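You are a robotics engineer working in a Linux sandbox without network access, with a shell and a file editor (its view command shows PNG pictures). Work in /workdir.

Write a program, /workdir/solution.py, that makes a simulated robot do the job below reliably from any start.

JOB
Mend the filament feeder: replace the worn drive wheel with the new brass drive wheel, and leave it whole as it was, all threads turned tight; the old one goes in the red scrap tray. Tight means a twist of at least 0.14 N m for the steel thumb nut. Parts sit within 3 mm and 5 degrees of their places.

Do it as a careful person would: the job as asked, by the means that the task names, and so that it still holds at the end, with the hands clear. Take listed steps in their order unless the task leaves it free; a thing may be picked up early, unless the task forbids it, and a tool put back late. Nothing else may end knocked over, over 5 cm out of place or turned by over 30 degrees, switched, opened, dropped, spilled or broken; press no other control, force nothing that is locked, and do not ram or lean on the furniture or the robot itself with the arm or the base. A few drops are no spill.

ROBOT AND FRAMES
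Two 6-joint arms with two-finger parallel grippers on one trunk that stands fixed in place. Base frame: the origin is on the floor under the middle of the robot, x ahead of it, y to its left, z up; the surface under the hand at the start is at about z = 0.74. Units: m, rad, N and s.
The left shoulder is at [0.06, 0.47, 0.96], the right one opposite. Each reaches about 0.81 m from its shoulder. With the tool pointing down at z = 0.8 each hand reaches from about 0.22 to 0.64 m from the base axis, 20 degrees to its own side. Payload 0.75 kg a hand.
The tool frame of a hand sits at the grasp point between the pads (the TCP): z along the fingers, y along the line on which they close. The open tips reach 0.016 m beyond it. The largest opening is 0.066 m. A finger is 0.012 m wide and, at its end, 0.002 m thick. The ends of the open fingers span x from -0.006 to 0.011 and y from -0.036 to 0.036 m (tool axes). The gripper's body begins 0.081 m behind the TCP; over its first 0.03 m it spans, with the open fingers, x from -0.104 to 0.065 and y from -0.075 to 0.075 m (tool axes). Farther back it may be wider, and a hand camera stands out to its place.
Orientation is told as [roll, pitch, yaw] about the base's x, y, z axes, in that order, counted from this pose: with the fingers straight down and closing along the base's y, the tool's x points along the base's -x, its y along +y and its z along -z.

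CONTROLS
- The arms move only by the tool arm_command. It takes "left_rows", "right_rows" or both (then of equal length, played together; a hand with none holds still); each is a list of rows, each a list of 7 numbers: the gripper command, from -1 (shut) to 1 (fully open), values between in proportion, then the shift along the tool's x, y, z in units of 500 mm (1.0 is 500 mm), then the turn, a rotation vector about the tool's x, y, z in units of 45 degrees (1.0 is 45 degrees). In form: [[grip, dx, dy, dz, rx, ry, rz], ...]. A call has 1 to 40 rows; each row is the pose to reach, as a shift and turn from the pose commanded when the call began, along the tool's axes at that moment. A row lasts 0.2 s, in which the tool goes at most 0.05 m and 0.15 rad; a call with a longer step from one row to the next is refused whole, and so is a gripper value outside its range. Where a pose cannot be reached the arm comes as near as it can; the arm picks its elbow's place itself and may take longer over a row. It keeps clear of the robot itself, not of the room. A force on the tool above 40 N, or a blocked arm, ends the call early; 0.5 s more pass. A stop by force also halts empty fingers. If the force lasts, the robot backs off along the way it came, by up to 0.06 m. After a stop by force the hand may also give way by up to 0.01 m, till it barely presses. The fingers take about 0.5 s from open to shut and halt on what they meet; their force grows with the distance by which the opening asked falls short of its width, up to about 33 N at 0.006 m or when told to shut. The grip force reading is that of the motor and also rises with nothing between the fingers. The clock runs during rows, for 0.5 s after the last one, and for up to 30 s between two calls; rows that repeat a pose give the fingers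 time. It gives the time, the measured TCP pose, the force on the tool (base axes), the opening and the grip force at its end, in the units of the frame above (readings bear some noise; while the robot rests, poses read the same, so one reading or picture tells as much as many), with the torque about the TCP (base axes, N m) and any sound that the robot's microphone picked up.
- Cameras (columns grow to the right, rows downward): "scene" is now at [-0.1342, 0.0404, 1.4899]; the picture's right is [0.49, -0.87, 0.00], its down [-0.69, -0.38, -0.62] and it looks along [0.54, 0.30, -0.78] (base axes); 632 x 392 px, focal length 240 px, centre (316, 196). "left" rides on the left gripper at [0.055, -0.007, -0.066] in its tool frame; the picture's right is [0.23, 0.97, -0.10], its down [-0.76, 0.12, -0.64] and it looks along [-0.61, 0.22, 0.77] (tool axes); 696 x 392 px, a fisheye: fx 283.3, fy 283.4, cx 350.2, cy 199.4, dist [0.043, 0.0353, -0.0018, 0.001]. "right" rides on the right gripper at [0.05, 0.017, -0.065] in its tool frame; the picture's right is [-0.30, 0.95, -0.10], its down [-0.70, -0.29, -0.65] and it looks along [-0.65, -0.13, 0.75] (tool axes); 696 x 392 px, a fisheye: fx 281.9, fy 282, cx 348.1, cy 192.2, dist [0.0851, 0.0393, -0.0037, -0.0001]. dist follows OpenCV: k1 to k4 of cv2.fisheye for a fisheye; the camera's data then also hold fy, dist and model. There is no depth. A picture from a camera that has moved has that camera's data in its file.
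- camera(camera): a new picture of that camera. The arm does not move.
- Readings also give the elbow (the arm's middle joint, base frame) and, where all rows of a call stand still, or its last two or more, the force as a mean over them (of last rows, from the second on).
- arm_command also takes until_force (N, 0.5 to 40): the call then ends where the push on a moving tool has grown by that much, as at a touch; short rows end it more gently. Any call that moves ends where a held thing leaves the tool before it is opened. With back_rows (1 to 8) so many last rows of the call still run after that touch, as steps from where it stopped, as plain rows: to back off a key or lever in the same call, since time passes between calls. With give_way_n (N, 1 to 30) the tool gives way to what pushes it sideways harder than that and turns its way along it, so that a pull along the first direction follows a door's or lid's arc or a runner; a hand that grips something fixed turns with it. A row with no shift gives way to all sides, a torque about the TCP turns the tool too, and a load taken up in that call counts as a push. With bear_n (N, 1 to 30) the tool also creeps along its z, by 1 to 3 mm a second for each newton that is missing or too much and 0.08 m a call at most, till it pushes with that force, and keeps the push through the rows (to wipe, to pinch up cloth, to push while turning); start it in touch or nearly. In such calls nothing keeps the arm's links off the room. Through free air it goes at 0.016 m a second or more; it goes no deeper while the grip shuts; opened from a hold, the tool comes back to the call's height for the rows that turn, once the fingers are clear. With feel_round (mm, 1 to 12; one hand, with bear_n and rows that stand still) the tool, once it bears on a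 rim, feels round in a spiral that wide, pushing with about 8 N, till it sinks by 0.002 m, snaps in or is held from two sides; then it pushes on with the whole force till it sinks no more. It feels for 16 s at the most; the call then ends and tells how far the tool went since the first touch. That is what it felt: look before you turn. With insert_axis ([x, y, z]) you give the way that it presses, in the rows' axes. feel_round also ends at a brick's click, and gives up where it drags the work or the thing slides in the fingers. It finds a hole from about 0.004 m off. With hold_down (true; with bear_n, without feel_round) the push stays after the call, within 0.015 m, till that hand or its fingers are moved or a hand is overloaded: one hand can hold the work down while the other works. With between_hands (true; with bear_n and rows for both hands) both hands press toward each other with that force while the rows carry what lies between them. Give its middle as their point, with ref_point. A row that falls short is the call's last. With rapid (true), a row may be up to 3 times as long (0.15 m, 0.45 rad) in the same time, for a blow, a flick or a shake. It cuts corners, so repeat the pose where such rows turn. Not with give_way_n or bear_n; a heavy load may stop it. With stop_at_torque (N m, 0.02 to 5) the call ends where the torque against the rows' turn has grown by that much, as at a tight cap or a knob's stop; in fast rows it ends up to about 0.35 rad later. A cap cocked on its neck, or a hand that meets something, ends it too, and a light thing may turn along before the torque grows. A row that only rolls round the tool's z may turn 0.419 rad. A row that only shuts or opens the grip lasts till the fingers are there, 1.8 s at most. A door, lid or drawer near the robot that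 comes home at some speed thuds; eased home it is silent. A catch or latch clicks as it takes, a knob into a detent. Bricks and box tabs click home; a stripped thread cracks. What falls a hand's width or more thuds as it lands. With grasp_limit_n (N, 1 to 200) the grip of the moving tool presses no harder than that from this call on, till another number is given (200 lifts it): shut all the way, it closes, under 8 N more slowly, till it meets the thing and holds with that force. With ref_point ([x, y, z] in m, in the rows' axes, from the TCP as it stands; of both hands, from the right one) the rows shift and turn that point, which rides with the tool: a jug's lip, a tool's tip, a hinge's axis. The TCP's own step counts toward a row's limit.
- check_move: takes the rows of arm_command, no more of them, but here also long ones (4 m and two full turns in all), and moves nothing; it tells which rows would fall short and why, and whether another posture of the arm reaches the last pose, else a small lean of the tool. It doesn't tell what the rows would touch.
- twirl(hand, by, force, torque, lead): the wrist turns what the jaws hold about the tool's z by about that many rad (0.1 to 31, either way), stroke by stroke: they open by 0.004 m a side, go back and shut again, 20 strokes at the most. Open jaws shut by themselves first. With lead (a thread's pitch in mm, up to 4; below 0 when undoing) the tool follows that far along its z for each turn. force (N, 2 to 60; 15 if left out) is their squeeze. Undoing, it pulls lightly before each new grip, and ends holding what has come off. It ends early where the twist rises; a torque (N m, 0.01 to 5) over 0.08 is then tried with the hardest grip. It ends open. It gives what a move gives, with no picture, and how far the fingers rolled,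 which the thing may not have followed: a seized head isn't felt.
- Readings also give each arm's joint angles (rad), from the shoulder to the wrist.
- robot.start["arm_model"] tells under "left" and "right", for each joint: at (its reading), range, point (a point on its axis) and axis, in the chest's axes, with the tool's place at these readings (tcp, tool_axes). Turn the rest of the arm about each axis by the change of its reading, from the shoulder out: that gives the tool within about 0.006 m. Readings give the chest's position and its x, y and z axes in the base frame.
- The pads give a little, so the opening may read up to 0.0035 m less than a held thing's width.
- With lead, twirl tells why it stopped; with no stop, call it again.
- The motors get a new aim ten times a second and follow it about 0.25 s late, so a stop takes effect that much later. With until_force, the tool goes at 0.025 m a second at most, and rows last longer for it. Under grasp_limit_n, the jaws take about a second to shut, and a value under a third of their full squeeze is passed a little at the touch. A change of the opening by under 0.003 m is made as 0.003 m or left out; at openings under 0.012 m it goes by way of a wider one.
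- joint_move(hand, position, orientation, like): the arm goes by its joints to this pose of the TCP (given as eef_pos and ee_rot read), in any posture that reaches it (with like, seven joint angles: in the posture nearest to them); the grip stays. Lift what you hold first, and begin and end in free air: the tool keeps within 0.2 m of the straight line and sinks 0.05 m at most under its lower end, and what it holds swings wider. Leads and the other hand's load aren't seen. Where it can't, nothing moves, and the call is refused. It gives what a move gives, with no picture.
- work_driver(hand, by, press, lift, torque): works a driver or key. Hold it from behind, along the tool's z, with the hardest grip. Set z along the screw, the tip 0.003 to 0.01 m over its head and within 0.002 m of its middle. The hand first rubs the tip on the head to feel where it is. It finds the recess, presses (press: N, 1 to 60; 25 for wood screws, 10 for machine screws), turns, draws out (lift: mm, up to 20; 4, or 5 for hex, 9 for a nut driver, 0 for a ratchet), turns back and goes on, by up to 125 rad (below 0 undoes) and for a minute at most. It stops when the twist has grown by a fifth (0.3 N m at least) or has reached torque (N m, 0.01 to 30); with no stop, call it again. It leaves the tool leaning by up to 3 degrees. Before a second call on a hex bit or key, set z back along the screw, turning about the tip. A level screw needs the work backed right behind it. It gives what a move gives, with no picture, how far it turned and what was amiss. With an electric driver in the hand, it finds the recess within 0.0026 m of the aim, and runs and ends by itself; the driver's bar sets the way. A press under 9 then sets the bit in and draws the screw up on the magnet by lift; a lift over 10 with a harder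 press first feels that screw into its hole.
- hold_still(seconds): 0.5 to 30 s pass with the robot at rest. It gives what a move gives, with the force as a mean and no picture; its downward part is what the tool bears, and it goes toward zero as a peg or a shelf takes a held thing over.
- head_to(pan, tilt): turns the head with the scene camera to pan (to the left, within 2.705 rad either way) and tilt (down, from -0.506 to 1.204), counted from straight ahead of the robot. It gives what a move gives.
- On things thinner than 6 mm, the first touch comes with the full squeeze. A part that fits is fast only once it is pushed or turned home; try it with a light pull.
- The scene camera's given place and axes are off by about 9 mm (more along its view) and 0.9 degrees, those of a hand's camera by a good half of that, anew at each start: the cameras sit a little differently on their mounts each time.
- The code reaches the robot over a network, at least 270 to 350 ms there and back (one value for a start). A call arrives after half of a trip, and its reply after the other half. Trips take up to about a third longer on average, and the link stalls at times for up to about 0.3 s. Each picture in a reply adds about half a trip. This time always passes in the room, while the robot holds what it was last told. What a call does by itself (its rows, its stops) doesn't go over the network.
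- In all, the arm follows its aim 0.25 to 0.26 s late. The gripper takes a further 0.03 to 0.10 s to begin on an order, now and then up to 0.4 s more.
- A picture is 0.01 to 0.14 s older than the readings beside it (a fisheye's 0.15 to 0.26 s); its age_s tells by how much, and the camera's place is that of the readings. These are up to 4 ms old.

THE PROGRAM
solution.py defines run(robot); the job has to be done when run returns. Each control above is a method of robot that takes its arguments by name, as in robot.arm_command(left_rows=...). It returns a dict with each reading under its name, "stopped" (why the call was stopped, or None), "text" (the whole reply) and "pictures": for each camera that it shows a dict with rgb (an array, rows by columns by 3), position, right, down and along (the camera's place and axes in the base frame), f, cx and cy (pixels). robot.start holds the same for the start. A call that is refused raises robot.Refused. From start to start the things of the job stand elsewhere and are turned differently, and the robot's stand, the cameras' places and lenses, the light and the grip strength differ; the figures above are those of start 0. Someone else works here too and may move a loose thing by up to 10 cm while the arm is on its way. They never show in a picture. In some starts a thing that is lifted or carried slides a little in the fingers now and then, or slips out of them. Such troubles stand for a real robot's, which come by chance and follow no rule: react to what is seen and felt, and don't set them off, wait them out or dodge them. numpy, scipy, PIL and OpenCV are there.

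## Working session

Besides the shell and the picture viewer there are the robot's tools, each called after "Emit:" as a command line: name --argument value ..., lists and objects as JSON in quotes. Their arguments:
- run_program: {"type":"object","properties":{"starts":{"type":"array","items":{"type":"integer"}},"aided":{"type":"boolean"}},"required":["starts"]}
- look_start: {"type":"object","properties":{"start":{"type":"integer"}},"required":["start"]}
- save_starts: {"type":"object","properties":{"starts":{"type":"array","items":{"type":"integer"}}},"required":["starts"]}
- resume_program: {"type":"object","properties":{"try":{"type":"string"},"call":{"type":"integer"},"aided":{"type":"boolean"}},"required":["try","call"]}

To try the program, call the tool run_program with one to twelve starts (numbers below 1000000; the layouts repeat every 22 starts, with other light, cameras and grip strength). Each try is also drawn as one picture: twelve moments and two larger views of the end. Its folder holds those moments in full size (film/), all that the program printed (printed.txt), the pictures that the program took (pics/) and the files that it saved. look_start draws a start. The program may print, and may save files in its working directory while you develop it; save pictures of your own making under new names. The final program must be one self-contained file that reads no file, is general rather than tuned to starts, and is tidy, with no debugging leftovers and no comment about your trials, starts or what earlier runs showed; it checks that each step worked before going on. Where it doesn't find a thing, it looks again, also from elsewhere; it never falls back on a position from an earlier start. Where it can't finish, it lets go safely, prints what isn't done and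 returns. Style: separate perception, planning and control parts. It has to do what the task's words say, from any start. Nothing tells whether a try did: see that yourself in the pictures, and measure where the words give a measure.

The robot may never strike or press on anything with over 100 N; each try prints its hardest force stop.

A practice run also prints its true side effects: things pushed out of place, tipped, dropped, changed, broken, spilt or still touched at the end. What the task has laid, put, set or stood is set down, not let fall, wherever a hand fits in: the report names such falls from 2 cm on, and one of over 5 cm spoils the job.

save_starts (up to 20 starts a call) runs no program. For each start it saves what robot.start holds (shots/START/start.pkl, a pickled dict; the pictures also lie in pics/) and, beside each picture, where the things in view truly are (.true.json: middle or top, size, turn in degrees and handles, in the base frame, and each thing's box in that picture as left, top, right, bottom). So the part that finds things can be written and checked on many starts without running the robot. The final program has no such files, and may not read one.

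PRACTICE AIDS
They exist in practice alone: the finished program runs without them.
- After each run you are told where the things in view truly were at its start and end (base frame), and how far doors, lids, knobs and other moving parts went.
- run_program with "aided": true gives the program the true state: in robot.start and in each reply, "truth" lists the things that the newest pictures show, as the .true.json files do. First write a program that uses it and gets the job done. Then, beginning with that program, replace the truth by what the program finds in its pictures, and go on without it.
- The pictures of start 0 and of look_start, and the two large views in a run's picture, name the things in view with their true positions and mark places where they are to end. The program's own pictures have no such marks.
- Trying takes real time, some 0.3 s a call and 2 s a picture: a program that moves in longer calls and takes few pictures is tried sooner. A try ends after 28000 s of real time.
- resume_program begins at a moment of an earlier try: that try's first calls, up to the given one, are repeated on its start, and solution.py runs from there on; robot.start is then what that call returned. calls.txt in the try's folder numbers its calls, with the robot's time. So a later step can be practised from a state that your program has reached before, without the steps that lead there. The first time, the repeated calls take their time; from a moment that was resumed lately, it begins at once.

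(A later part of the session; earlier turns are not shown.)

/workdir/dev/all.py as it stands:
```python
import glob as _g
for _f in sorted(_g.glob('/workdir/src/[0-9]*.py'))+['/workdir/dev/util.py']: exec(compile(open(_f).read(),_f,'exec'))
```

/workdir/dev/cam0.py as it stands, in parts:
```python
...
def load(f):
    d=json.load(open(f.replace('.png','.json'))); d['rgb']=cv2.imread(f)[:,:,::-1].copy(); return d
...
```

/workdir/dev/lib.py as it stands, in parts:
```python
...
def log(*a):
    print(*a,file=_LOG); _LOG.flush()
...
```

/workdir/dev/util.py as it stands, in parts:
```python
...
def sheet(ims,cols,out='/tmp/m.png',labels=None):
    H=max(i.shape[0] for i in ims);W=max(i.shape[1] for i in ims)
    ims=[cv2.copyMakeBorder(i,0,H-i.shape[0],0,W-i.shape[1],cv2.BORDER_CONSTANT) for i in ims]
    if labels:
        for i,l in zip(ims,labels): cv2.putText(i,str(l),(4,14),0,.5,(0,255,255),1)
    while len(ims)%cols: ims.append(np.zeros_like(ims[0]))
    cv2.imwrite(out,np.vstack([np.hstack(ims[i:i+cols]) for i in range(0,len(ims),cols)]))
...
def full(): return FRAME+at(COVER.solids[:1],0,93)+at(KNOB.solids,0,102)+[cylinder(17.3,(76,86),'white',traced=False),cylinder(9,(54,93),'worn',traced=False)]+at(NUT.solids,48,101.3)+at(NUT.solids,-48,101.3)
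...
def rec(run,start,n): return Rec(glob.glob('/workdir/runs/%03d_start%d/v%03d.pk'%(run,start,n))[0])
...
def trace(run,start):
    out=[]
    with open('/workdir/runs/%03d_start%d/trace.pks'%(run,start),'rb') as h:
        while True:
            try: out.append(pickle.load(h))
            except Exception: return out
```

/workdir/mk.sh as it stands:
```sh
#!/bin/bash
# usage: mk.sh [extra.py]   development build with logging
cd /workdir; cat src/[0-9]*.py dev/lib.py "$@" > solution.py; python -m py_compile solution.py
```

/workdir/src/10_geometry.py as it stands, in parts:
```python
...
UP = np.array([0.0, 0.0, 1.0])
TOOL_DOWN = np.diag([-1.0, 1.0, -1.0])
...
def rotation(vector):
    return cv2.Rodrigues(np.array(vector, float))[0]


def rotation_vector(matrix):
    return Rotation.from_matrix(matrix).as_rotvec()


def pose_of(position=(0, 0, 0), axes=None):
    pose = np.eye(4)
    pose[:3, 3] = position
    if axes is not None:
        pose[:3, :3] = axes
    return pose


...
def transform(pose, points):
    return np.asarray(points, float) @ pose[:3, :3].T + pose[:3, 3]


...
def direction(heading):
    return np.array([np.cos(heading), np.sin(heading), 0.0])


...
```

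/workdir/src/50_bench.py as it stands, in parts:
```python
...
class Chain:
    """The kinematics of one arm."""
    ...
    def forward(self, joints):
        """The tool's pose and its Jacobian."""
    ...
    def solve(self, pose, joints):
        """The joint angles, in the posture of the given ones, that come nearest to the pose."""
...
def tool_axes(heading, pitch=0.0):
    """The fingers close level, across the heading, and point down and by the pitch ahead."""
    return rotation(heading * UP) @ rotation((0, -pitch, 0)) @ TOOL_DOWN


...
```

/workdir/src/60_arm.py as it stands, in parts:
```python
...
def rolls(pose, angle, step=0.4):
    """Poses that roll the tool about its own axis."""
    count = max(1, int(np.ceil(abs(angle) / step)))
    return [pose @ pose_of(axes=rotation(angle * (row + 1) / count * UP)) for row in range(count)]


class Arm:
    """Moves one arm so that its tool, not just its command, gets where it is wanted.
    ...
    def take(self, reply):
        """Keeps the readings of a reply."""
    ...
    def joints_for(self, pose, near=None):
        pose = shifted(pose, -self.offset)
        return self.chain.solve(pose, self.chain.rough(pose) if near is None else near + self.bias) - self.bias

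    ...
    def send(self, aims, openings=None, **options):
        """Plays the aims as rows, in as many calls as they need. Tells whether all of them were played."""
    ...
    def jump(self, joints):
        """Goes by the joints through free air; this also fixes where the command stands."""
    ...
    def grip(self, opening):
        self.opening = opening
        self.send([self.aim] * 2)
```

```bash
cd /workdir && cat dev/plot.py; cat >> dev/util.py <<'E'
def xy(series,xr,yr,size=(330,240)):
    im=np.full((size[1],size[0],3),40,np.uint8)
    def P(x,y): return int((x-xr[0])/(xr[1]-xr[0])*size[0]),int((yr[1]-y)/(yr[1]-yr[0])*size[1])
    for g in range(-100,101,10):
        cv2.line(im,P(g,yr[0]),P(g,yr[1]),(70,70,70) if g else (130,130,130)); cv2.line(im,P(xr[0],g),P(xr[1],g),(70,70,70) if g else (130,130,130))
    for (x,y),c in zip(series,[(0,0,255),(0,255,0),(255,160,0),(255,255,255)]):
        for i in range(len(x)):
            cv2.circle(im,P(x[i],y[i]),2,c,-1)
            if i: cv2.line(im,P(x[i-1],y[i-1]),P(x[i],y[i]),c)
    return im
E
cat > /tmp/v.py <<'E'
exec(open('/workdir/dev/all.py').read())
ims=[];L=[]
for s in (3,10,12):
    T=trace(22,s); c=Chain(pickle.load(open(f'/workdir/shots/{s}/start.pkl','rb')),'left')
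    for R in (500,580,598):
        t=[x for x in T if x['tag'][0]==R and x['tag'][1] in('tri','hold')]
        q=np.array([x['tag'][2] for x in t]); j=np.array([x['joints'] for x in t]); q0=q[0]
        ims.append(xy([((q-q0)[:,k]*1e3,(j-q)[:,k]*1e3) for k in (0,1,2)],(-32,32),(-15,45),(440,300))); L.append(f'{s} {R}')
        e=np.array([1000*np.array(x['pos'])-c.forward(np.array(x['raw'])[c.used])[0][:3,3] for x in T if x['tag'][0]==R]); print(s,R,e.mean(0),e.std(0))
sheet(ims,3,labels=L)
E
python /tmp/v.py
```

```text
import numpy as np,cv2
def panel(series,W=300,H=260,title='',xl=None,yl=None):
    im=np.full((H,W,3),255,np.uint8); X=np.concatenate([s[0] for s in series]);Y=np.concatenate([s[1] for s in series])
    xl=xl or (X.min(),X.max()+1e-9); yl=yl or (Y.min(),Y.max()+1e-9)
    f=lambda x,y:(int(25+(x-xl[0])/(xl[1]-xl[0])*(W-35)),int(H-18-(y-yl[0])/(yl[1]-yl[0])*(H-36)))
    cv2.line(im,f(xl[0],0),f(xl[1],0),(200,)*3);cv2.line(im,f(0,yl[0]),f(0,yl[1]),(200,)*3)
    for x,y,c,line in series:
        P=[f(a,b) for a,b in zip(x,y)]
        for p in P: cv2.circle(im,p,2,c,-1)
        if line:
            for a,b in zip(P,P[1:]): cv2.line(im,a,b,c)
    cv2.putText(im,f'{title} x{xl[0]:.0f}..{xl[1]:.0f} y{yl[0]:.1f}..{yl[1]:.1f}',(3,12),0,.42,(0,0,0),1)
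    return im
3 500 [-0.26 -0.03 -0.02] [0.28 0.29 0.33]
3 580 [-0.2   0.05  0.08] [0.39 0.34 0.37]
3 598 [-0.23 -0.06  0.05] [0.3  0.3  0.39]
10 500 [ 0.13 -0.34 -0.01] [0.28 0.25 0.35]
10 580 [ 0.05 -0.38  0.02] [0.3  0.27 0.35]
10 598 [-0.01 -0.42 -0.06] [0.28 0.27 0.39]
12 500 [ 0.06 -0.1  -0.06] [0.23 0.26 0.35]
12 580 [0.12 0.06 0.13] [0.31 0.27 0.4 ]
12 598 [ 0.07 -0.1   0.11] [0.28 0.27 0.35]
```

View /tmp/m.png

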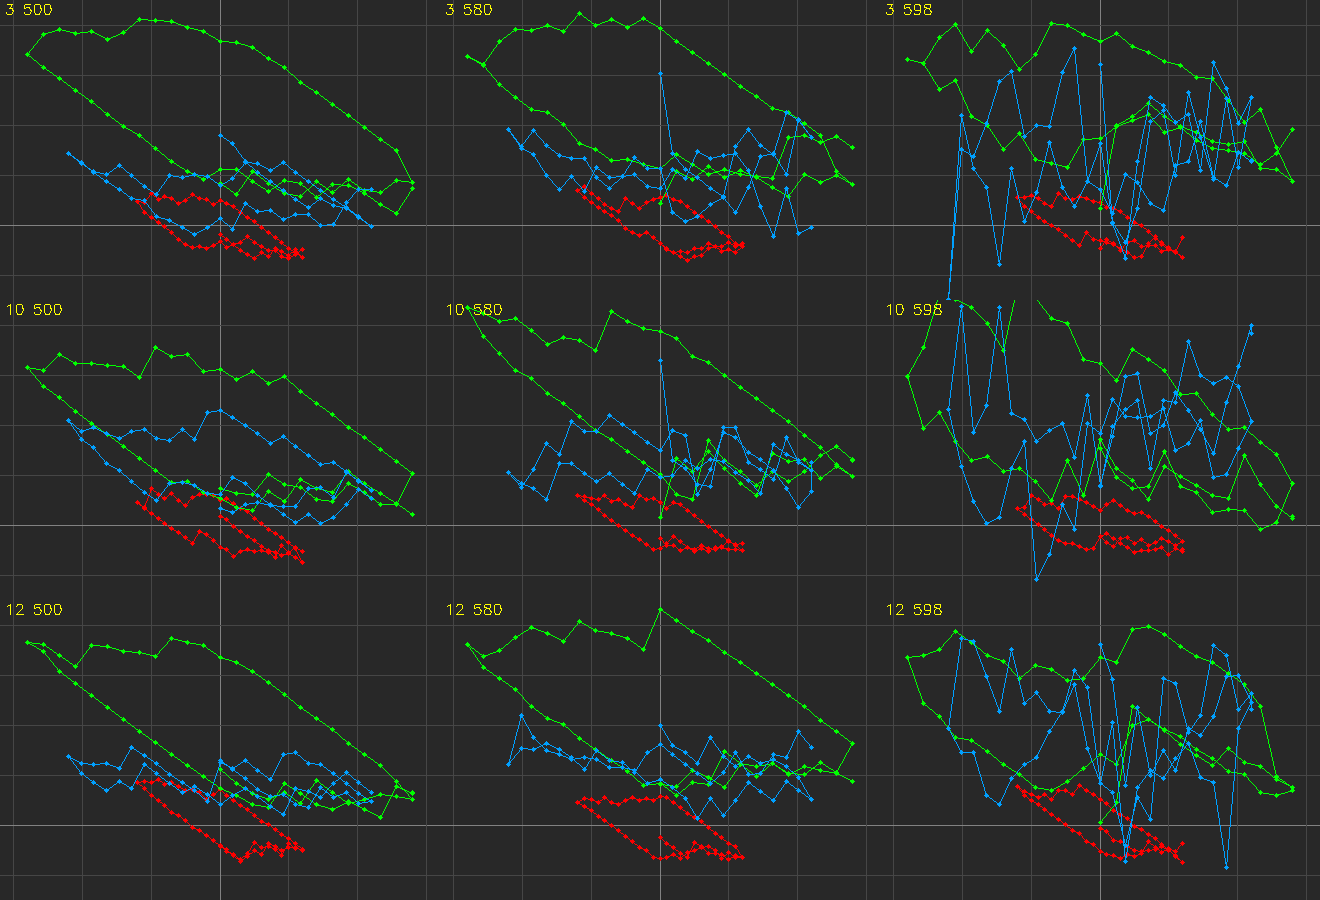

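```bash
cd /workdir && cat > /tmp/v.py <<'E'
exec(open('/workdir/dev/all.py').read())
np.set_printoptions(precision=0)
for s in (12,3):
    T=trace(22,s); c=Chain(pickle.load(open(f'/workdir/shots/{s}/start.pkl','rb')),'left')
    t=[x for x in T if x['tag'][0]==598]
    for x in t[(0 if s==12 else 57):(22 if s==12 else 66)]+(t[58:66] if s==12 else []):
        q=x['tag'][2]; j=np.array(x['raw'])[c.used]
        print(x['tag'][1],(q*1e3)[[1,2,4]],(j*1e3)[[1,2,4]],(j-q)*1e3,'%.1f'%np.linalg.norm(transform(c.forward(q)[0],c.wrist)-c.shoulder),x['t'])
E
python /tmp/v.py; sed -n 5,8p runs/022_start12/calls.txt | cut -c1-300
```

```text
tri [ 947.  507. 1662.] [ 948.  543. 1649.] [ -0.   1.  36.   2. -13.  -1.] 598.6 203.4
tri [ 950.  508. 1663.] [ 955.  538. 1656.] [-1.  5. 30. -3. -7. -2.] 598.5 204.4
tri [ 952.  510. 1664.] [ 976.  518. 1663.] [-2. 24.  8.  1. -1. -3.] 598.4 205.6
tri [ 954.  512. 1664.] [ 976.  536. 1655.] [-3. 22. 24. -2. -9. -4.] 598.3 206.7
tri [ 957.  514. 1665.] [ 976.  524. 1662.] [-4. 19. 10. -3. -3. -5.] 598.2 207.8
tri [ 959.  516. 1666.] [ 976.  531. 1667.] [-5. 17. 15. -0.  1. -4.] 598.1 208.8
tri [ 961.  518. 1666.] [ 976.  529. 1667.] [-6. 15. 11. -1.  1. -3.] 598.0 209.8
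tri [ 964.  519. 1667.] [ 976.  539. 1660.] [-5. 12. 20.  0. -7. -4.] 597.9 210.9
tri [ 966.  521. 1668.] [ 981.  539. 1660.] [-5. 15. 18. -0. -8. -2.] 597.9 212.0
tri [ 968.  523. 1668.] [ 981.  545. 1662.] [-4. 13. 22. -3. -6. -1.] 597.8 213.0
tri [ 971.  525. 1669.] [ 983.  555. 1655.] [ -5.  12.  30.  -4. -14.  -2.] 597.7 214.0
tri [ 973.  527. 1670.] [ 983.  557. 1660.] [ -6.  10.  30.   2. -10.  -3.] 597.6 215.0
tri [ 975.  529. 1670.] [ 983.  553. 1658.] [ -7.   8.  24.   2. -12.  -2.] 597.5 216.0
tri [ 973.  527. 1670.] [ 983.  546. 1667.] [-6. 10. 19.  3. -3. -1.] 597.6 217.0
tri [ 971.  525. 1669.] [ 995.  517. 1688.] [-5. 24. -8.  3. 19. -0.] 597.7 218.1
tri [ 968.  523. 1668.] [ 997.  532. 1669.] [-4. 29.  9.  4.  1.  1.] 597.8 219.1
tri [ 966.  521. 1668.] [ 997.  531. 1674.] [-3. 31. 10. -2.  6.  2.] 597.9 220.2
tri [ 964.  519. 1667.] [ 997.  536. 1660.] [-2. 33. 17.  2. -7.  3.] 597.9 221.2
tri [ 961.  518. 1666.] [ 995.  531. 1667.] [-1. 34. 13.  1.  1.  4.] 598.0 222.1
tri [ 959.  516. 1666.] [ 995.  525. 1672.] [-0. 36.  9.  2.  6.  5.] 598.1 223.1
tri [ 957.  514. 1665.] [ 995.  525. 1667.] [ 1. 38. 11.  0.  2.  6.] 598.2 224.2
tri [ 954.  512. 1664.] [ 995.  520. 1663.] [ 2. 41.  8. -0. -1.  7.] 598.3 225.2
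tri [ 971.  525. 1669.] [ 977.  559. 1653.] [ -5.   6.  34.   0. -16.  -0.] 597.7 263.9
tri [ 973.  527. 1670.] [ 979.  550. 1667.] [-6.  6. 23. -2. -3. -0.] 597.6 265.1
tri [ 975.  529. 1670.] [ 983.  555. 1660.] [ -3.   8.  26.  -1. -10.   1.] 597.5 266.1
hold [ 975.  529. 1670.] [ 983.  552. 1667.] [-3.  8. 23.  1. -3.  1.] 597.5 267.5
hold [ 975.  529. 1670.] [ 983.  552. 1667.] [-3.  8. 23.  1. -3.  1.] 597.5 268.9
hold [ 975.  529. 1670.] [ 983.  552. 1667.] [-3.  8. 23.  1. -3.  1.] 597.5 270.4
rand [ 922.  521. 1669.] [ 949.  548. 1658.] [  1.  27.  27.  -0. -11.   2.] 597.9 271.5
rand [ 944.  504. 1660.] [ 946.  548. 1651.] [ 4.  2. 44. -0. -9.  2.] 598.7 272.5
tri [ 969.  523. 1669.] [ 983.  532. 1670.] [-4. 14.  9.  1.  1. -3.] 597.8 273.7
tri [ 971.  524. 1669.] [ 983.  532. 1669.] [-5. 12.  8.  0. -0. -2.] 597.7 274.8
tri [ 973.  526. 1670.] [ 988.  541. 1667.] [-6. 15. 15.  3. -3. -1.] 597.6 275.9
tri [ 976.  528. 1671.] [ 995.  541. 1660.] [ -3.  19.  13.  -1. -11.  -1.] 597.5 277.0
hold [ 976.  528. 1671.] [ 995.  541. 1660.] [ -3.  19.  13.  -1. -11.  -1.] 597.5 278.4
hold [ 976.  528. 1671.] [ 995.  541. 1660.] [ -3.  19.  13.  -1. -11.  -1.] 597.5 279.9
hold [ 976.  528. 1671.] [ 995.  541. 1660.] [ -3.  19.  13.  -1. -11.  -1.] 597.5 281.4
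rand [ 923.  520. 1669.] [ 972.  532. 1667.] [ 1. 49. 12.  0. -2.  6.] 597.9 282.4
rand [ 945.  503. 1661.] [ 967.  508. 1669.] [ 8. 22.  5.  1.  8.  6.] 598.7 283.5
5 6.6 s arm_command
6 7.6 s arm_command
7 8.6 s arm_command
8 9.6 s arm_command
```

```bash
cd /workdir && cat > /tmp/v.py <<'E'
exec(open('/workdir/dev/all.py').read())
def quant(a,p,r,mode):
    pos=np.round(a[:3,3]/p)*p if p else a[:3,3]; R=a[:3,:3]
    if r:
        if mode=='e': R=Rotation.from_euler('xyz',np.round(Rotation.from_matrix(R@TOOL_DOWN).as_euler('xyz')/r)*r).as_matrix()@TOOL_DOWN
        if mode=='q': R=Rotation.from_quat(np.round(Rotation.from_matrix(R).as_quat()/r)*r).as_matrix()
        if mode=='v': R=rotation(np.round(rotation_vector(R)/r)*r)
    return pose_of(pos,R)
D={s:(trace(22,s),Chain(pickle.load(open(f'/workdir/shots/{s}/start.pkl','rb')),'left')) for s in (3,10,12)}
for p,r,m in [(0,0,''),(1,0,''),(2,0,''),(0,.01,'e'),(0,.01,'v'),(0,.01,'q'),(0,.001,'q')]:
    o=[]
    for R in (500,598):
        E=[]
        for s,(T,c) in D.items():
            t=[x for x in T if x['tag'][0]==R and x['tag'][1]=='tri']
            e=np.array([np.array(x['raw'])[c.used]-c.solve(quant(x['aims'][-1],p,r,m),x['tag'][2]) for x in t]); E.append(np.diff(e,axis=0))
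        o.append(np.vstack(E).std(0)*1e3/2**.5)
    print(p,r,m,*o)
for s,(T,c) in D.items():
  for R in (500,598):
    t=[x for x in T if x['tag'][0]==R and x['tag'][1]!='hold']
    e=np.array([np.array(x['raw'])[c.used]-x['tag'][2] for x in t])*1e3
    print(s,R,e[:24,3].round().astype(int), 'ac',[round(np.corrcoef(e[:59-k,4],e[k:59,4])[0,1],2) for k in (1,2,3)])
E
python /tmp/v.py
```

```text
0 0  [0.81 1.73 1.53 1.   2.89 1.09] [0.81 3.19 7.76 1.31 7.17 1.08]
1 0  [0.98 1.87 2.   1.   3.08 1.21] [0.88 3.74 9.08 1.31 7.56 1.14]
2 0  [1.55 2.51 3.28 1.   3.35 1.75] [ 1.3   5.92 12.81  1.31  8.47  1.44]
0 0.01 e [1.13 2.97 4.26 2.25 6.03 1.75] [ 1.09  8.44 16.69  2.45 13.4   1.24]
0 0.01 v [1.11 2.9  4.16 2.12 5.46 2.33] [ 1.11  6.42 12.04  2.58 10.07  2.68]
0 0.01 q [1.85 4.09 6.19 4.45 8.51 3.14] [ 1.54 12.09 24.16  4.35 18.82  1.48]
0 0.001 q [0.83 1.79 1.86 1.2  3.03 1.27] [0.83 3.46 8.17 1.39 7.44 1.14]
3 500 [ 2  1  2  1  0  0 -1 -2 -2 -3 -2 -2 -1  0  0  1  2  2  3  0  0  0  1  1] ac [np.float64(0.45), np.float64(0.32), np.float64(0.34)]
3 598 [ 0 -3 -1  0 -1 -1 -2  2  0 -1 -2 -2  1  2  2  3  4 -2 -1 -1 -1 -2  1  1] ac [np.float64(0.05), np.float64(0.35), np.float64(0.23)]
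10 500 [-2 -3  1  0 -1  0 -1  0  2  1  0  2  1 -2 -2 -1  0  0  1  2  0  0  1 -1] ac [np.float64(0.13), np.float64(0.06), np.float64(0.09)]
10 598 [ 0 -1 -1 -4 -5 -5 -4 -5 -5 -6 -7  0 -3 -2 -2 -1  0  0  1  2  2  0 -1 -1] ac [np.float64(0.33), np.float64(0.27), np.float64(0.27)]
12 500 [ 2  1  1  0 -1 -1 -2 -3 -2  1  0  0 -1  0  0  1  2  2 -2  0  0  3  1  1] ac [np.float64(0.4), np.float64(0.41), np.float64(0.32)]
12 598 [ 2 -3  1 -2 -3  0 -1  0  0 -3 -4  2  2  3  3  4 -2  2  1  2  0  0  1 -1] ac [np.float64(0.25), np.float64(0.34), np.float64(0.09)]
```

```bash
cd /workdir && cat > dev/e16.py <<'E'
def run(robot):
    A=Arm(robot,'left'); B=Arm(robot,'right'); rng=np.random.default_rng(1)
    B.jump(B.joints_for(pose_of(B.shoulder+(240,70,-30),TOOL_DOWN)))
    amp=np.array([12,28,22,8,8,12])/1000; A.sag[:]=0
    d=np.sqrt(598**2-150**2); q0=A.joints_for(pose_of(A.shoulder+d*direction(-.85)-40*UP,tool_axes(-.85))); A.jump(q0)
    def show(tag,L): log(tag,'dt %.1f'%((L[-1][1]-L[0][1])/(len(L)-1)),*['\n   q%d '%(k+1)+' '.join('%3.0f'%(1e3*e[k]) for e,t in L) for k in (1,2,4)])
    def err(q): return np.array(A._reply['left_joint angles'])[A.chain.used]-q,A._reply['time']
    W=np.r_[np.arange(0,12),np.arange(12,-12,-1)]/12
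    L=[]
    for s in W: A.jump(q0+amp*s); L.append(err(q0+amp*s))
    show('jump',L); A.jump(q0); L=[]
    for i in range(12): A.send(rolls(A.aim,(-1)**i*1.6)); L.append(err(q0))
    show('roll',L); A.jump(q0); L=[]
    for i in range(12): A.grip([20,40][i%2]); L.append(err(q0))
    show('grip',L); A.jump(q0); L=[]
    for s in W: A.send([A.chain.forward(q0+amp*s)[0]]*5); L.append(err(q0+amp*s))
    show('rows5',L); A.jump(q0); L=[]
    for i in range(8): q=q0.copy(); q[5]=2.7*(-1)**i; A.jump(q); L.append(err(q))
    show('jumproll',L); log(A._reply['text'][:300]); A.jump(q0); L=[]
    for i in range(6):
        try: A.take(robot.twirl(hand='left',by=(-1)**i*2.)); L.append(err(q0))
        except Exception as e: log(e); return
    show('twirl',L)
E
./mk.sh dev/e16.py
```

```text
(no output)
```

Emit:
run_program --starts '[12]' --aided true

```text
start 12: the program ran to its end; ended at 204 s after 117 calls; force stops 0; side effects: none; picture: runs/023_start12/film.png
truly, at the start (base frame, m): brass drive wheel middle [0.363, -0.044, 0.747], turned 66.0 degrees; feeder cover middle [0.497, 0.141, 0.831], turned -84.0 degrees; steel thumb nut middle [0.492, 0.187, 0.842], turned -168.0 degrees; steel thumb nut middle [0.501, 0.094, 0.842], turned -84.0 degrees; red hand wheel middle [0.497, 0.141, 0.843], turned -84.0 degrees; scrap top [0.533, -0.039, 0.741], turned 23.0 degrees; leaflet middle [0.711, 0.21, 0.859], turned -90.0 degrees; red scrap tray middle [0.533, -0.039, 0.749], turned 23.0 degrees
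truly, at the end (base frame, m): brass drive wheel middle [0.363, -0.044, 0.747], turned 66.0 degrees; white gear middle [0.497, 0.141, 0.818], turned -84.0 degrees; feeder cover middle [0.497, 0.141, 0.831], turned -84.0 degrees; steel thumb nut middle [0.492, 0.187, 0.842], turned -168.0 degrees; steel thumb nut middle [0.501, 0.094, 0.842], turned -84.0 degrees; red hand wheel middle [0.497, 0.141, 0.843], turned -84.0 degrees; worn drive wheel middle [0.497, 0.141, 0.8], turned -84.0 degrees; scrap top [0.533, -0.039, 0.741], turned 23.0 degrees; red scrap tray middle [0.533, -0.039, 0.749], turned 23.0 degrees; leaflet middle [0.711, 0.21, 0.859], turned -90.0 degrees
```

```bash
cd /workdir && grep -v "^  jump" runs/023_start12/log.txt
```

```text
jump dt 1.0 
   q2  11  10   8   8   5  18  20  17  15  13  10  10   8  15  24  23  29  29  32  32  36  37  38  40  36  34  38  41  31  29  34  32  36  37  36  31 
   q3  17  17  29  22  24   3  24  24  15  18  17  31  27  11  10  -5   6  10  -2  -4   3  10  -6  -4  16   6   1   3  21  -7  -5 -13 -13  11   8  25 
   q5   1  -9 -14  -5 -15   8 -12  -4  -1  -7  -3 -19  -7   4  -5  12  -1   3   4  13   1  -1  14   5  -6   9   5   6  -9  12   8  20  14  -6   4 -13
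roll dt 1.7 
   q2  25  23  23  25  22  22  22  25  22  22  23  23 
   q3  23  14  -3  19  24  16  14  30  14  17  17  30 
   q5  -8   2  11  -5  -8  -1   1 -15  -1  -1  -6 -13
grip dt 1.4 
   q2  23  25  25  25  25  25  25  25  25  25  27  25 
   q3  -7  10  12  12  12  12  12  12  12  10  28  26 
   q5  13  -1  -1  -1  -1  -1  -1  -1  -1  -3 -13  -8
rows5 dt 1.8 
   q2  25  20  22  20  17  15  13  15  15  13  13  22  23  24  26  29  29  33  36  38  38  43  38  38  39  43  29  30  32  34  37  34  24  25  24  24 
   q3  26  -4  15  27  10  12  17  10   9  18   6  -4  13   6  12  13   2  -8  12   8 -21   3  12  10   4  -0  25  10  12   4   4   3  38  23  35  18 
   q5  -8  10 -11 -19  -8  -2  -7   3  -1 -12  -3  11  -7   6  -3   2   8   6  -3  -1  15   0  -4   5   8   5 -12   4  -3   0   5  11 -17  -2 -17  -1
jumproll dt 5.0 
   q2  27  29  27  27  27  29  25  27 
   q3   5  23   9  -5   7  28  -7   7 
   q5   1  -8  -5   9  -1 -15  13   2
time: 185.2
left_eef_pos: [0.4417, 0.0388, 0.9026]
left_ee_rot: [-0.016, -0.033, 2.742]
left_ft_force: [-3.9, 4.8, -1.6]
left_wrist_torque: [0.0, 0.0, 0.08]
left_finger_gap: 0.04
left_gripper_force: 0.1
left_joint angles: [0.846, 1.002, 0.0, 0.466, 0.0, 1.71, -2.697]
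left_elbow: [0.2489, 0.2571, 1.0
  STOPPED the jaws are shut, and hold nothing call 0
  STOPPED the jaws are shut, and hold nothing call 0
  STOPPED the jaws are shut, and hold nothing call 0
  STOPPED the jaws are shut, and hold nothing call 0
  STOPPED the jaws are shut, and hold nothing call 0
  STOPPED the jaws are shut, and hold nothing call 0
twirl dt 2.3 
   q2  25  25  25  25  25  25 
   q3   9   9   9   9   9   9 
   q5   4   4   4   4   4   4
```

```bash
cd /workdir && cat > dev/ctx.sh <<'E'
#!/bin/bash
# ctx.sh run start pattern before after [max]
grep -v "settle\|stroke\|  feeder\|STOPPED\|  jump" /workdir/runs/$(printf %03d $1)_start$2/log.txt | grep -m${6:-9} -B$4 -A$5 "$3" | sed 's/stopped in row/row/; s/; the commanded pose is now the measured one//; s/array//g; s/(left hand): //' | tr -s ' ' | cut -c1-170
E
chmod +x dev/ctx.sh; dev/ctx.sh 21 6 MISHAP 4 5; echo; dev/ctx.sh 21 6 "snap" 8 3; echo ==8; dev/ctx.sh 21 8 MISHAP 4 7 1; echo ==1; dev/ctx.sh 21 1 MISHAP 6 5 1; echo ==12; dev/ctx.sh 21 12 "close on the brass" 5 4
```

```text
 cand cover [525.5 279.4 732.9] sup 0.90 n 157 col 1.00
 cand cover [525.5 279.4 732.9] sup 0.90 n 157 col 1.00
 gripped cover gap 46.0 [ 0.08 0.02 -0.16]
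 TEXT heard: thud call 275
MISHAP a move was stopped (row 6 the held thing left the tool) call 275
STEP install ['cover'] call 278
 look 43 left call 282 t 678 true [528. 279. 736.] tilt 0
 cand cover [529.8 277.7 733. ] sup 0.89 n 84 col 1.00
 cand cover [529.9 277.7 732.9] sup 0.88 n 83 col 1.00
 look 44 left call 285 t 682 true [528. 279. 736.] tilt 0
 cand cover [529.3 278.7 732.7] sup 0.91 n 159 col 1.00
 cand cover [529.3 278.7 732.7] sup 0.92 n 160 col 1.00
 gripped cover gap 46.0 [ 0.67 -0.67 -0.51]
 TEXT heard: thud call 293
MISHAP a move was stopped (row 6 the held thing left the tool) call 293
STEP install ['cover'] call 296
 look 45 left call 300 t 708 true [530. 278. 736.] tilt 0
 cand cover [532.2 276.8 732.7] sup 0.88 n 84 col 1.00
 cand cover [532.2 276.8 732.7] sup 0.86 n 82 col 1.00
 look 46 left call 303 t 713 true [530. 278. 736.] tilt 0
 cand cover [531.2 277.9 732.8] sup 0.92 n 156 col 1.00
 cand cover [531.2 277.9 732.8] sup 0.94 n 159 col 1.00
 gripped cover gap 46.0 [ 0.64 -0.38 0.47]
MISHAP a move was stopped (row 5 the held thing left the tool) call 310
STEP install ['cover'] call 313
 look 47 left call 317 t 736 true [538. 282. 736.] tilt 0
 cand cover [538. 276.2 733. ] sup 0.19 n 18 col 0.81
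 cand cover [540.1 281.1 732.9] sup 0.90 n 84 col 1.00
 look 48 left call 320 t 741 true [538. 282. 736.] tilt 0
 cand cover [540. 281. 732.6] sup 0.89 n 153 col 1.00
 cand cover [539.9 281. 732.6] sup 0.89 n 153 col 1.00
 gripped cover gap 46.0 [ 0.34 -0.14 0.23]
MISHAP a move was stopped (row 20 the held thing left the tool) call 327
STEP install ['cover'] call 330
 look 49 scene call 333 t 770 
 look 50 left call 336 t 778 true [493. 98. 835.] tilt 69
 cand cover [497. 96. 733.1] sup 0.00 n 0 col 0.00
 cand cover [ 471.2 -100.3 733.1] sup 0.00 n 0 col 0.84

 press 846.8 [-4. 2.4 16.4] 
 press 846.9 [-4. 2.9 21. ] 
 press 846.0 [-5.1 4.9 20.9] 
 press 844.8 [-4.3 3.7 21.7] 
 press 844.1 [-5.8 3.3 22.4] 
 press 842.6 [-6.3 4.5 21.7] 
 press 842.6 [-4.1 4.5 28.1] 
 press 842.2 [-6.2 3.8 29.8] 
 TEXT heard: snap call 568
 press 842.1 [-8.2 5.4 32.8] heard: snap
 TEXT heard: pop call 569
 look 67 left call 574 t 1251 true [498. 99. 836.] tilt 0
 on seat red hand wheel [-0.15 -0.16 1.95] sup 0.88 n 52 col 0.99 lean 0.00 roll -0.08
==8
 look 38 left call 243 t 592 true [414. 329. 752.] tilt 0 true [333. 281. 752.] tilt 0
 cand thumb nut [412.9 327.9 746. ] sup 0.81 n 44 col 0.93
 cand thumb nut [412.9 327.9 746. ] sup 0.80 n 43 col 0.93
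 gripped thumb nut gap 0.0 [0.36 0.23 0.42]
MISHAP the fingers did not close on the thumb nut call 247
STEP install ['thumb nut'] call 250
 look 39 left call 253 t 611 true [329. 334. 752.] tilt 0 true [333. 281. 752.] tilt 0
 cand thumb nut [412.9 327.9 746. ] sup 0.00 n 0 col 0.00
MISHAP the thumb nut is no longer where it stood call 253
STEP install ['thumb nut'] call 256
 look 40 left call 259 t 622 true [329. 334. 752.] tilt 0 true [333. 281. 752.] tilt 0
 cand thumb nut [412.9 327.9 746. ] sup 0.00 n 0 col 0.00
==1
 down [ 0.55 -0.35 0.55] [-7.1 3.3 6.2]
STEP scrap ['worn drive wheel'] call 154
 look 25 left call 157 t 408 true [502. 143. 797.] tilt 0
 on seat worn drive wheel [0.17 0.2 0.92] sup 0.92 n 22 col 0.91 lean 0.01 roll 0.83
 gripped worn drive wheel gap 12.3 [0.34 0.24 0.67]
 pull 7 5.6 [ 3.1 -1.7 -3.7] gap 12.3
MISHAP a move was stopped (row 17 the held thing left the tool) call 166
STEP scrap ['worn drive wheel'] call 169
 look 26 left call 173 t 442 true [383. -20. 743.] tilt 99
 cand worn drive wheel [388.2 -3.1 735.3] sup 0.22 n 5 col 0.16
 cand worn drive wheel [379.8 -20.2 735.3] sup 0.52 n 11 col 0.37
 look 27 scene call 175 t 447 
==12
 cand brass drive wheel [ 289.2 -103.2 738. ] sup 0.89 n 39 col 0.99
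 look 38 left call 248 t 641 true [ 288. -102. 749.] tilt 0
 cand brass drive wheel [ 289.1 -102.4 737.9] sup 0.96 n 44 col 0.99
 cand brass drive wheel [ 289. -102.4 738.1] sup 0.96 n 44 col 0.98
 gripped brass drive wheel gap 16.1 [ 0.03 0.25 -2.14]
MISHAP the fingers did not close on the brass drive wheel call 253
STEP install ['brass drive wheel'] call 256
 look 39 right call 260 t 669 true [ 288. -101. 749.] tilt 0
 cand brass drive wheel [ 288.5 -102. 737.5] sup 0.90 n 45 col 0.99
 cand brass drive wheel [ 288.4 -102. 737.6] sup 0.92 n 47 col 0.99
```

```bash
cd /workdir && dev/ctx.sh 21 6 "look 50" 0 26 | grep -v "sup 0.00"; dev/ctx.sh 21 6 "STEP lay_aside ..cover" 0 8;  cat > /tmp/v.py <<'E'
exec(open('/workdir/dev/all.py').read())
ims=[];L=[]
for s,n in ((6,23),(6,44),(6,50),(6,52),(6,53),(1,26)):
    r=rec(21,s,n); ims.append(np.ascontiguousarray(r.shot['rgb'][::-1,::-1,::-1][:,100:600])); L.append(f'{s} {n}')
sheet(ims,3,labels=L)
E
python /tmp/v.py
```

```text
 look 50 left call 336 t 778 true [493. 98. 835.] tilt 69
 look 51 left call 339 t 785 true [401. 49. 736.] tilt 180
 cand cover [502.1 94.6 733.1] sup 0.07 n 2 col 0.00
 cand cover [400. 49.4 732.9] sup 0.88 n 86 col 0.99
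 look 52 left call 342 t 793 true [401. 49. 736.] tilt 180
 cand cover [400.1 49.3 732.4] sup 0.94 n 165 col 0.94
 cand cover [400.1 49.3 732.5] sup 0.94 n 165 col 0.94
 gripped cover gap 46.0 [-0.17 -0.25 0.83]
 look 53 left call 352 t 818 true [497. 99. 851.] tilt 180
 hold [([ 0.6, -0.3, -0.5, 2.7, 1.9, -3.7]), ([ 0.6, -0.3, -0.6, 5.1, 2.2, -4.1])] ['0.89/189', '0.89/189']
 thread (0, 0) [-0.31 0.74 -9.58] [ 5. -4.3 -0.3]
 seated [-0.39 0.81 -0.39] [-6.1 3.8 2.8]
 look 54 left call 365 t 840 true [498. 99. 823.] tilt 180
 on seat cover [-0.02 0.09 0.03] sup 1.00 n 136 col 0.99 lean 0.00 roll 0.70
STEP install ['thumb nut'] call 365
 look 55 left call 368 t 848 true [413. 247. 739.] tilt 0 true [382. 117. 739.] tilt 0
 cand thumb nut [414.4 247.7 733.1] sup 0.76 n 41 col 0.90
 cand thumb nut [414.5 247.8 733.1] sup 0.76 n 41 col 0.90
 gripped thumb nut gap 18.2 [0.29 0.38 0.85]
 look 56 left call 375 t 863 true [497. 144. 853.] tilt 0 true [382. 117. 739.] tilt 0
 hold [([ 0.1, -0.2, 0.1, 0.2, 24.2, -0.4]), ([ 1.1, -0.4, -0.5, 0.7, 81.8, -0.9])] ['0.82/45', '0.85/45']
 thread (0, 0) [ 0.38 -0.12 -3.86] [ 1. 0.3 10.9]
 seated [ 0.35 -0.17 4.7 ] [-6. 3.9 5. ]
 look 57 left call 389 t 886 true [494. 143. 837.] tilt 0 true [382. 117. 739.] tilt 0
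 on seat thumb nut [-0.19 -0.2 4.54] sup 0.90 n 54 col 0.79 lean 0.00 roll -0.02
STEP lay_aside ['cover'] call 128
 look 22 left call 131 t 365 true [498. 99. 823.] tilt 0
 on seat cover [ 0.01 -0.01 0.02] sup 0.99 n 148 col 0.99 lean 0.00 roll 0.70
 gripped cover gap 46.0 [ 0.23 -0.1 -1.44]
 pull 7 6.0 [ 0.6 -0.3 -3.1] gap 46.0
 look 23 left call 140 t 384 true [523. 281. 773.] tilt 0
 hold [([-0. , -0.2, 0.1, -0.8, -0.6, 1.4]), ([-0. , -0.2, 0.1, -1.6, -0.7, 1.5])] ['0.89/196', '0.89/195']
 down [ 1.96 -0.43 -0.59] [-6.5 2.8 3.5]
STEP lay_aside ['white gear'] call 145
```

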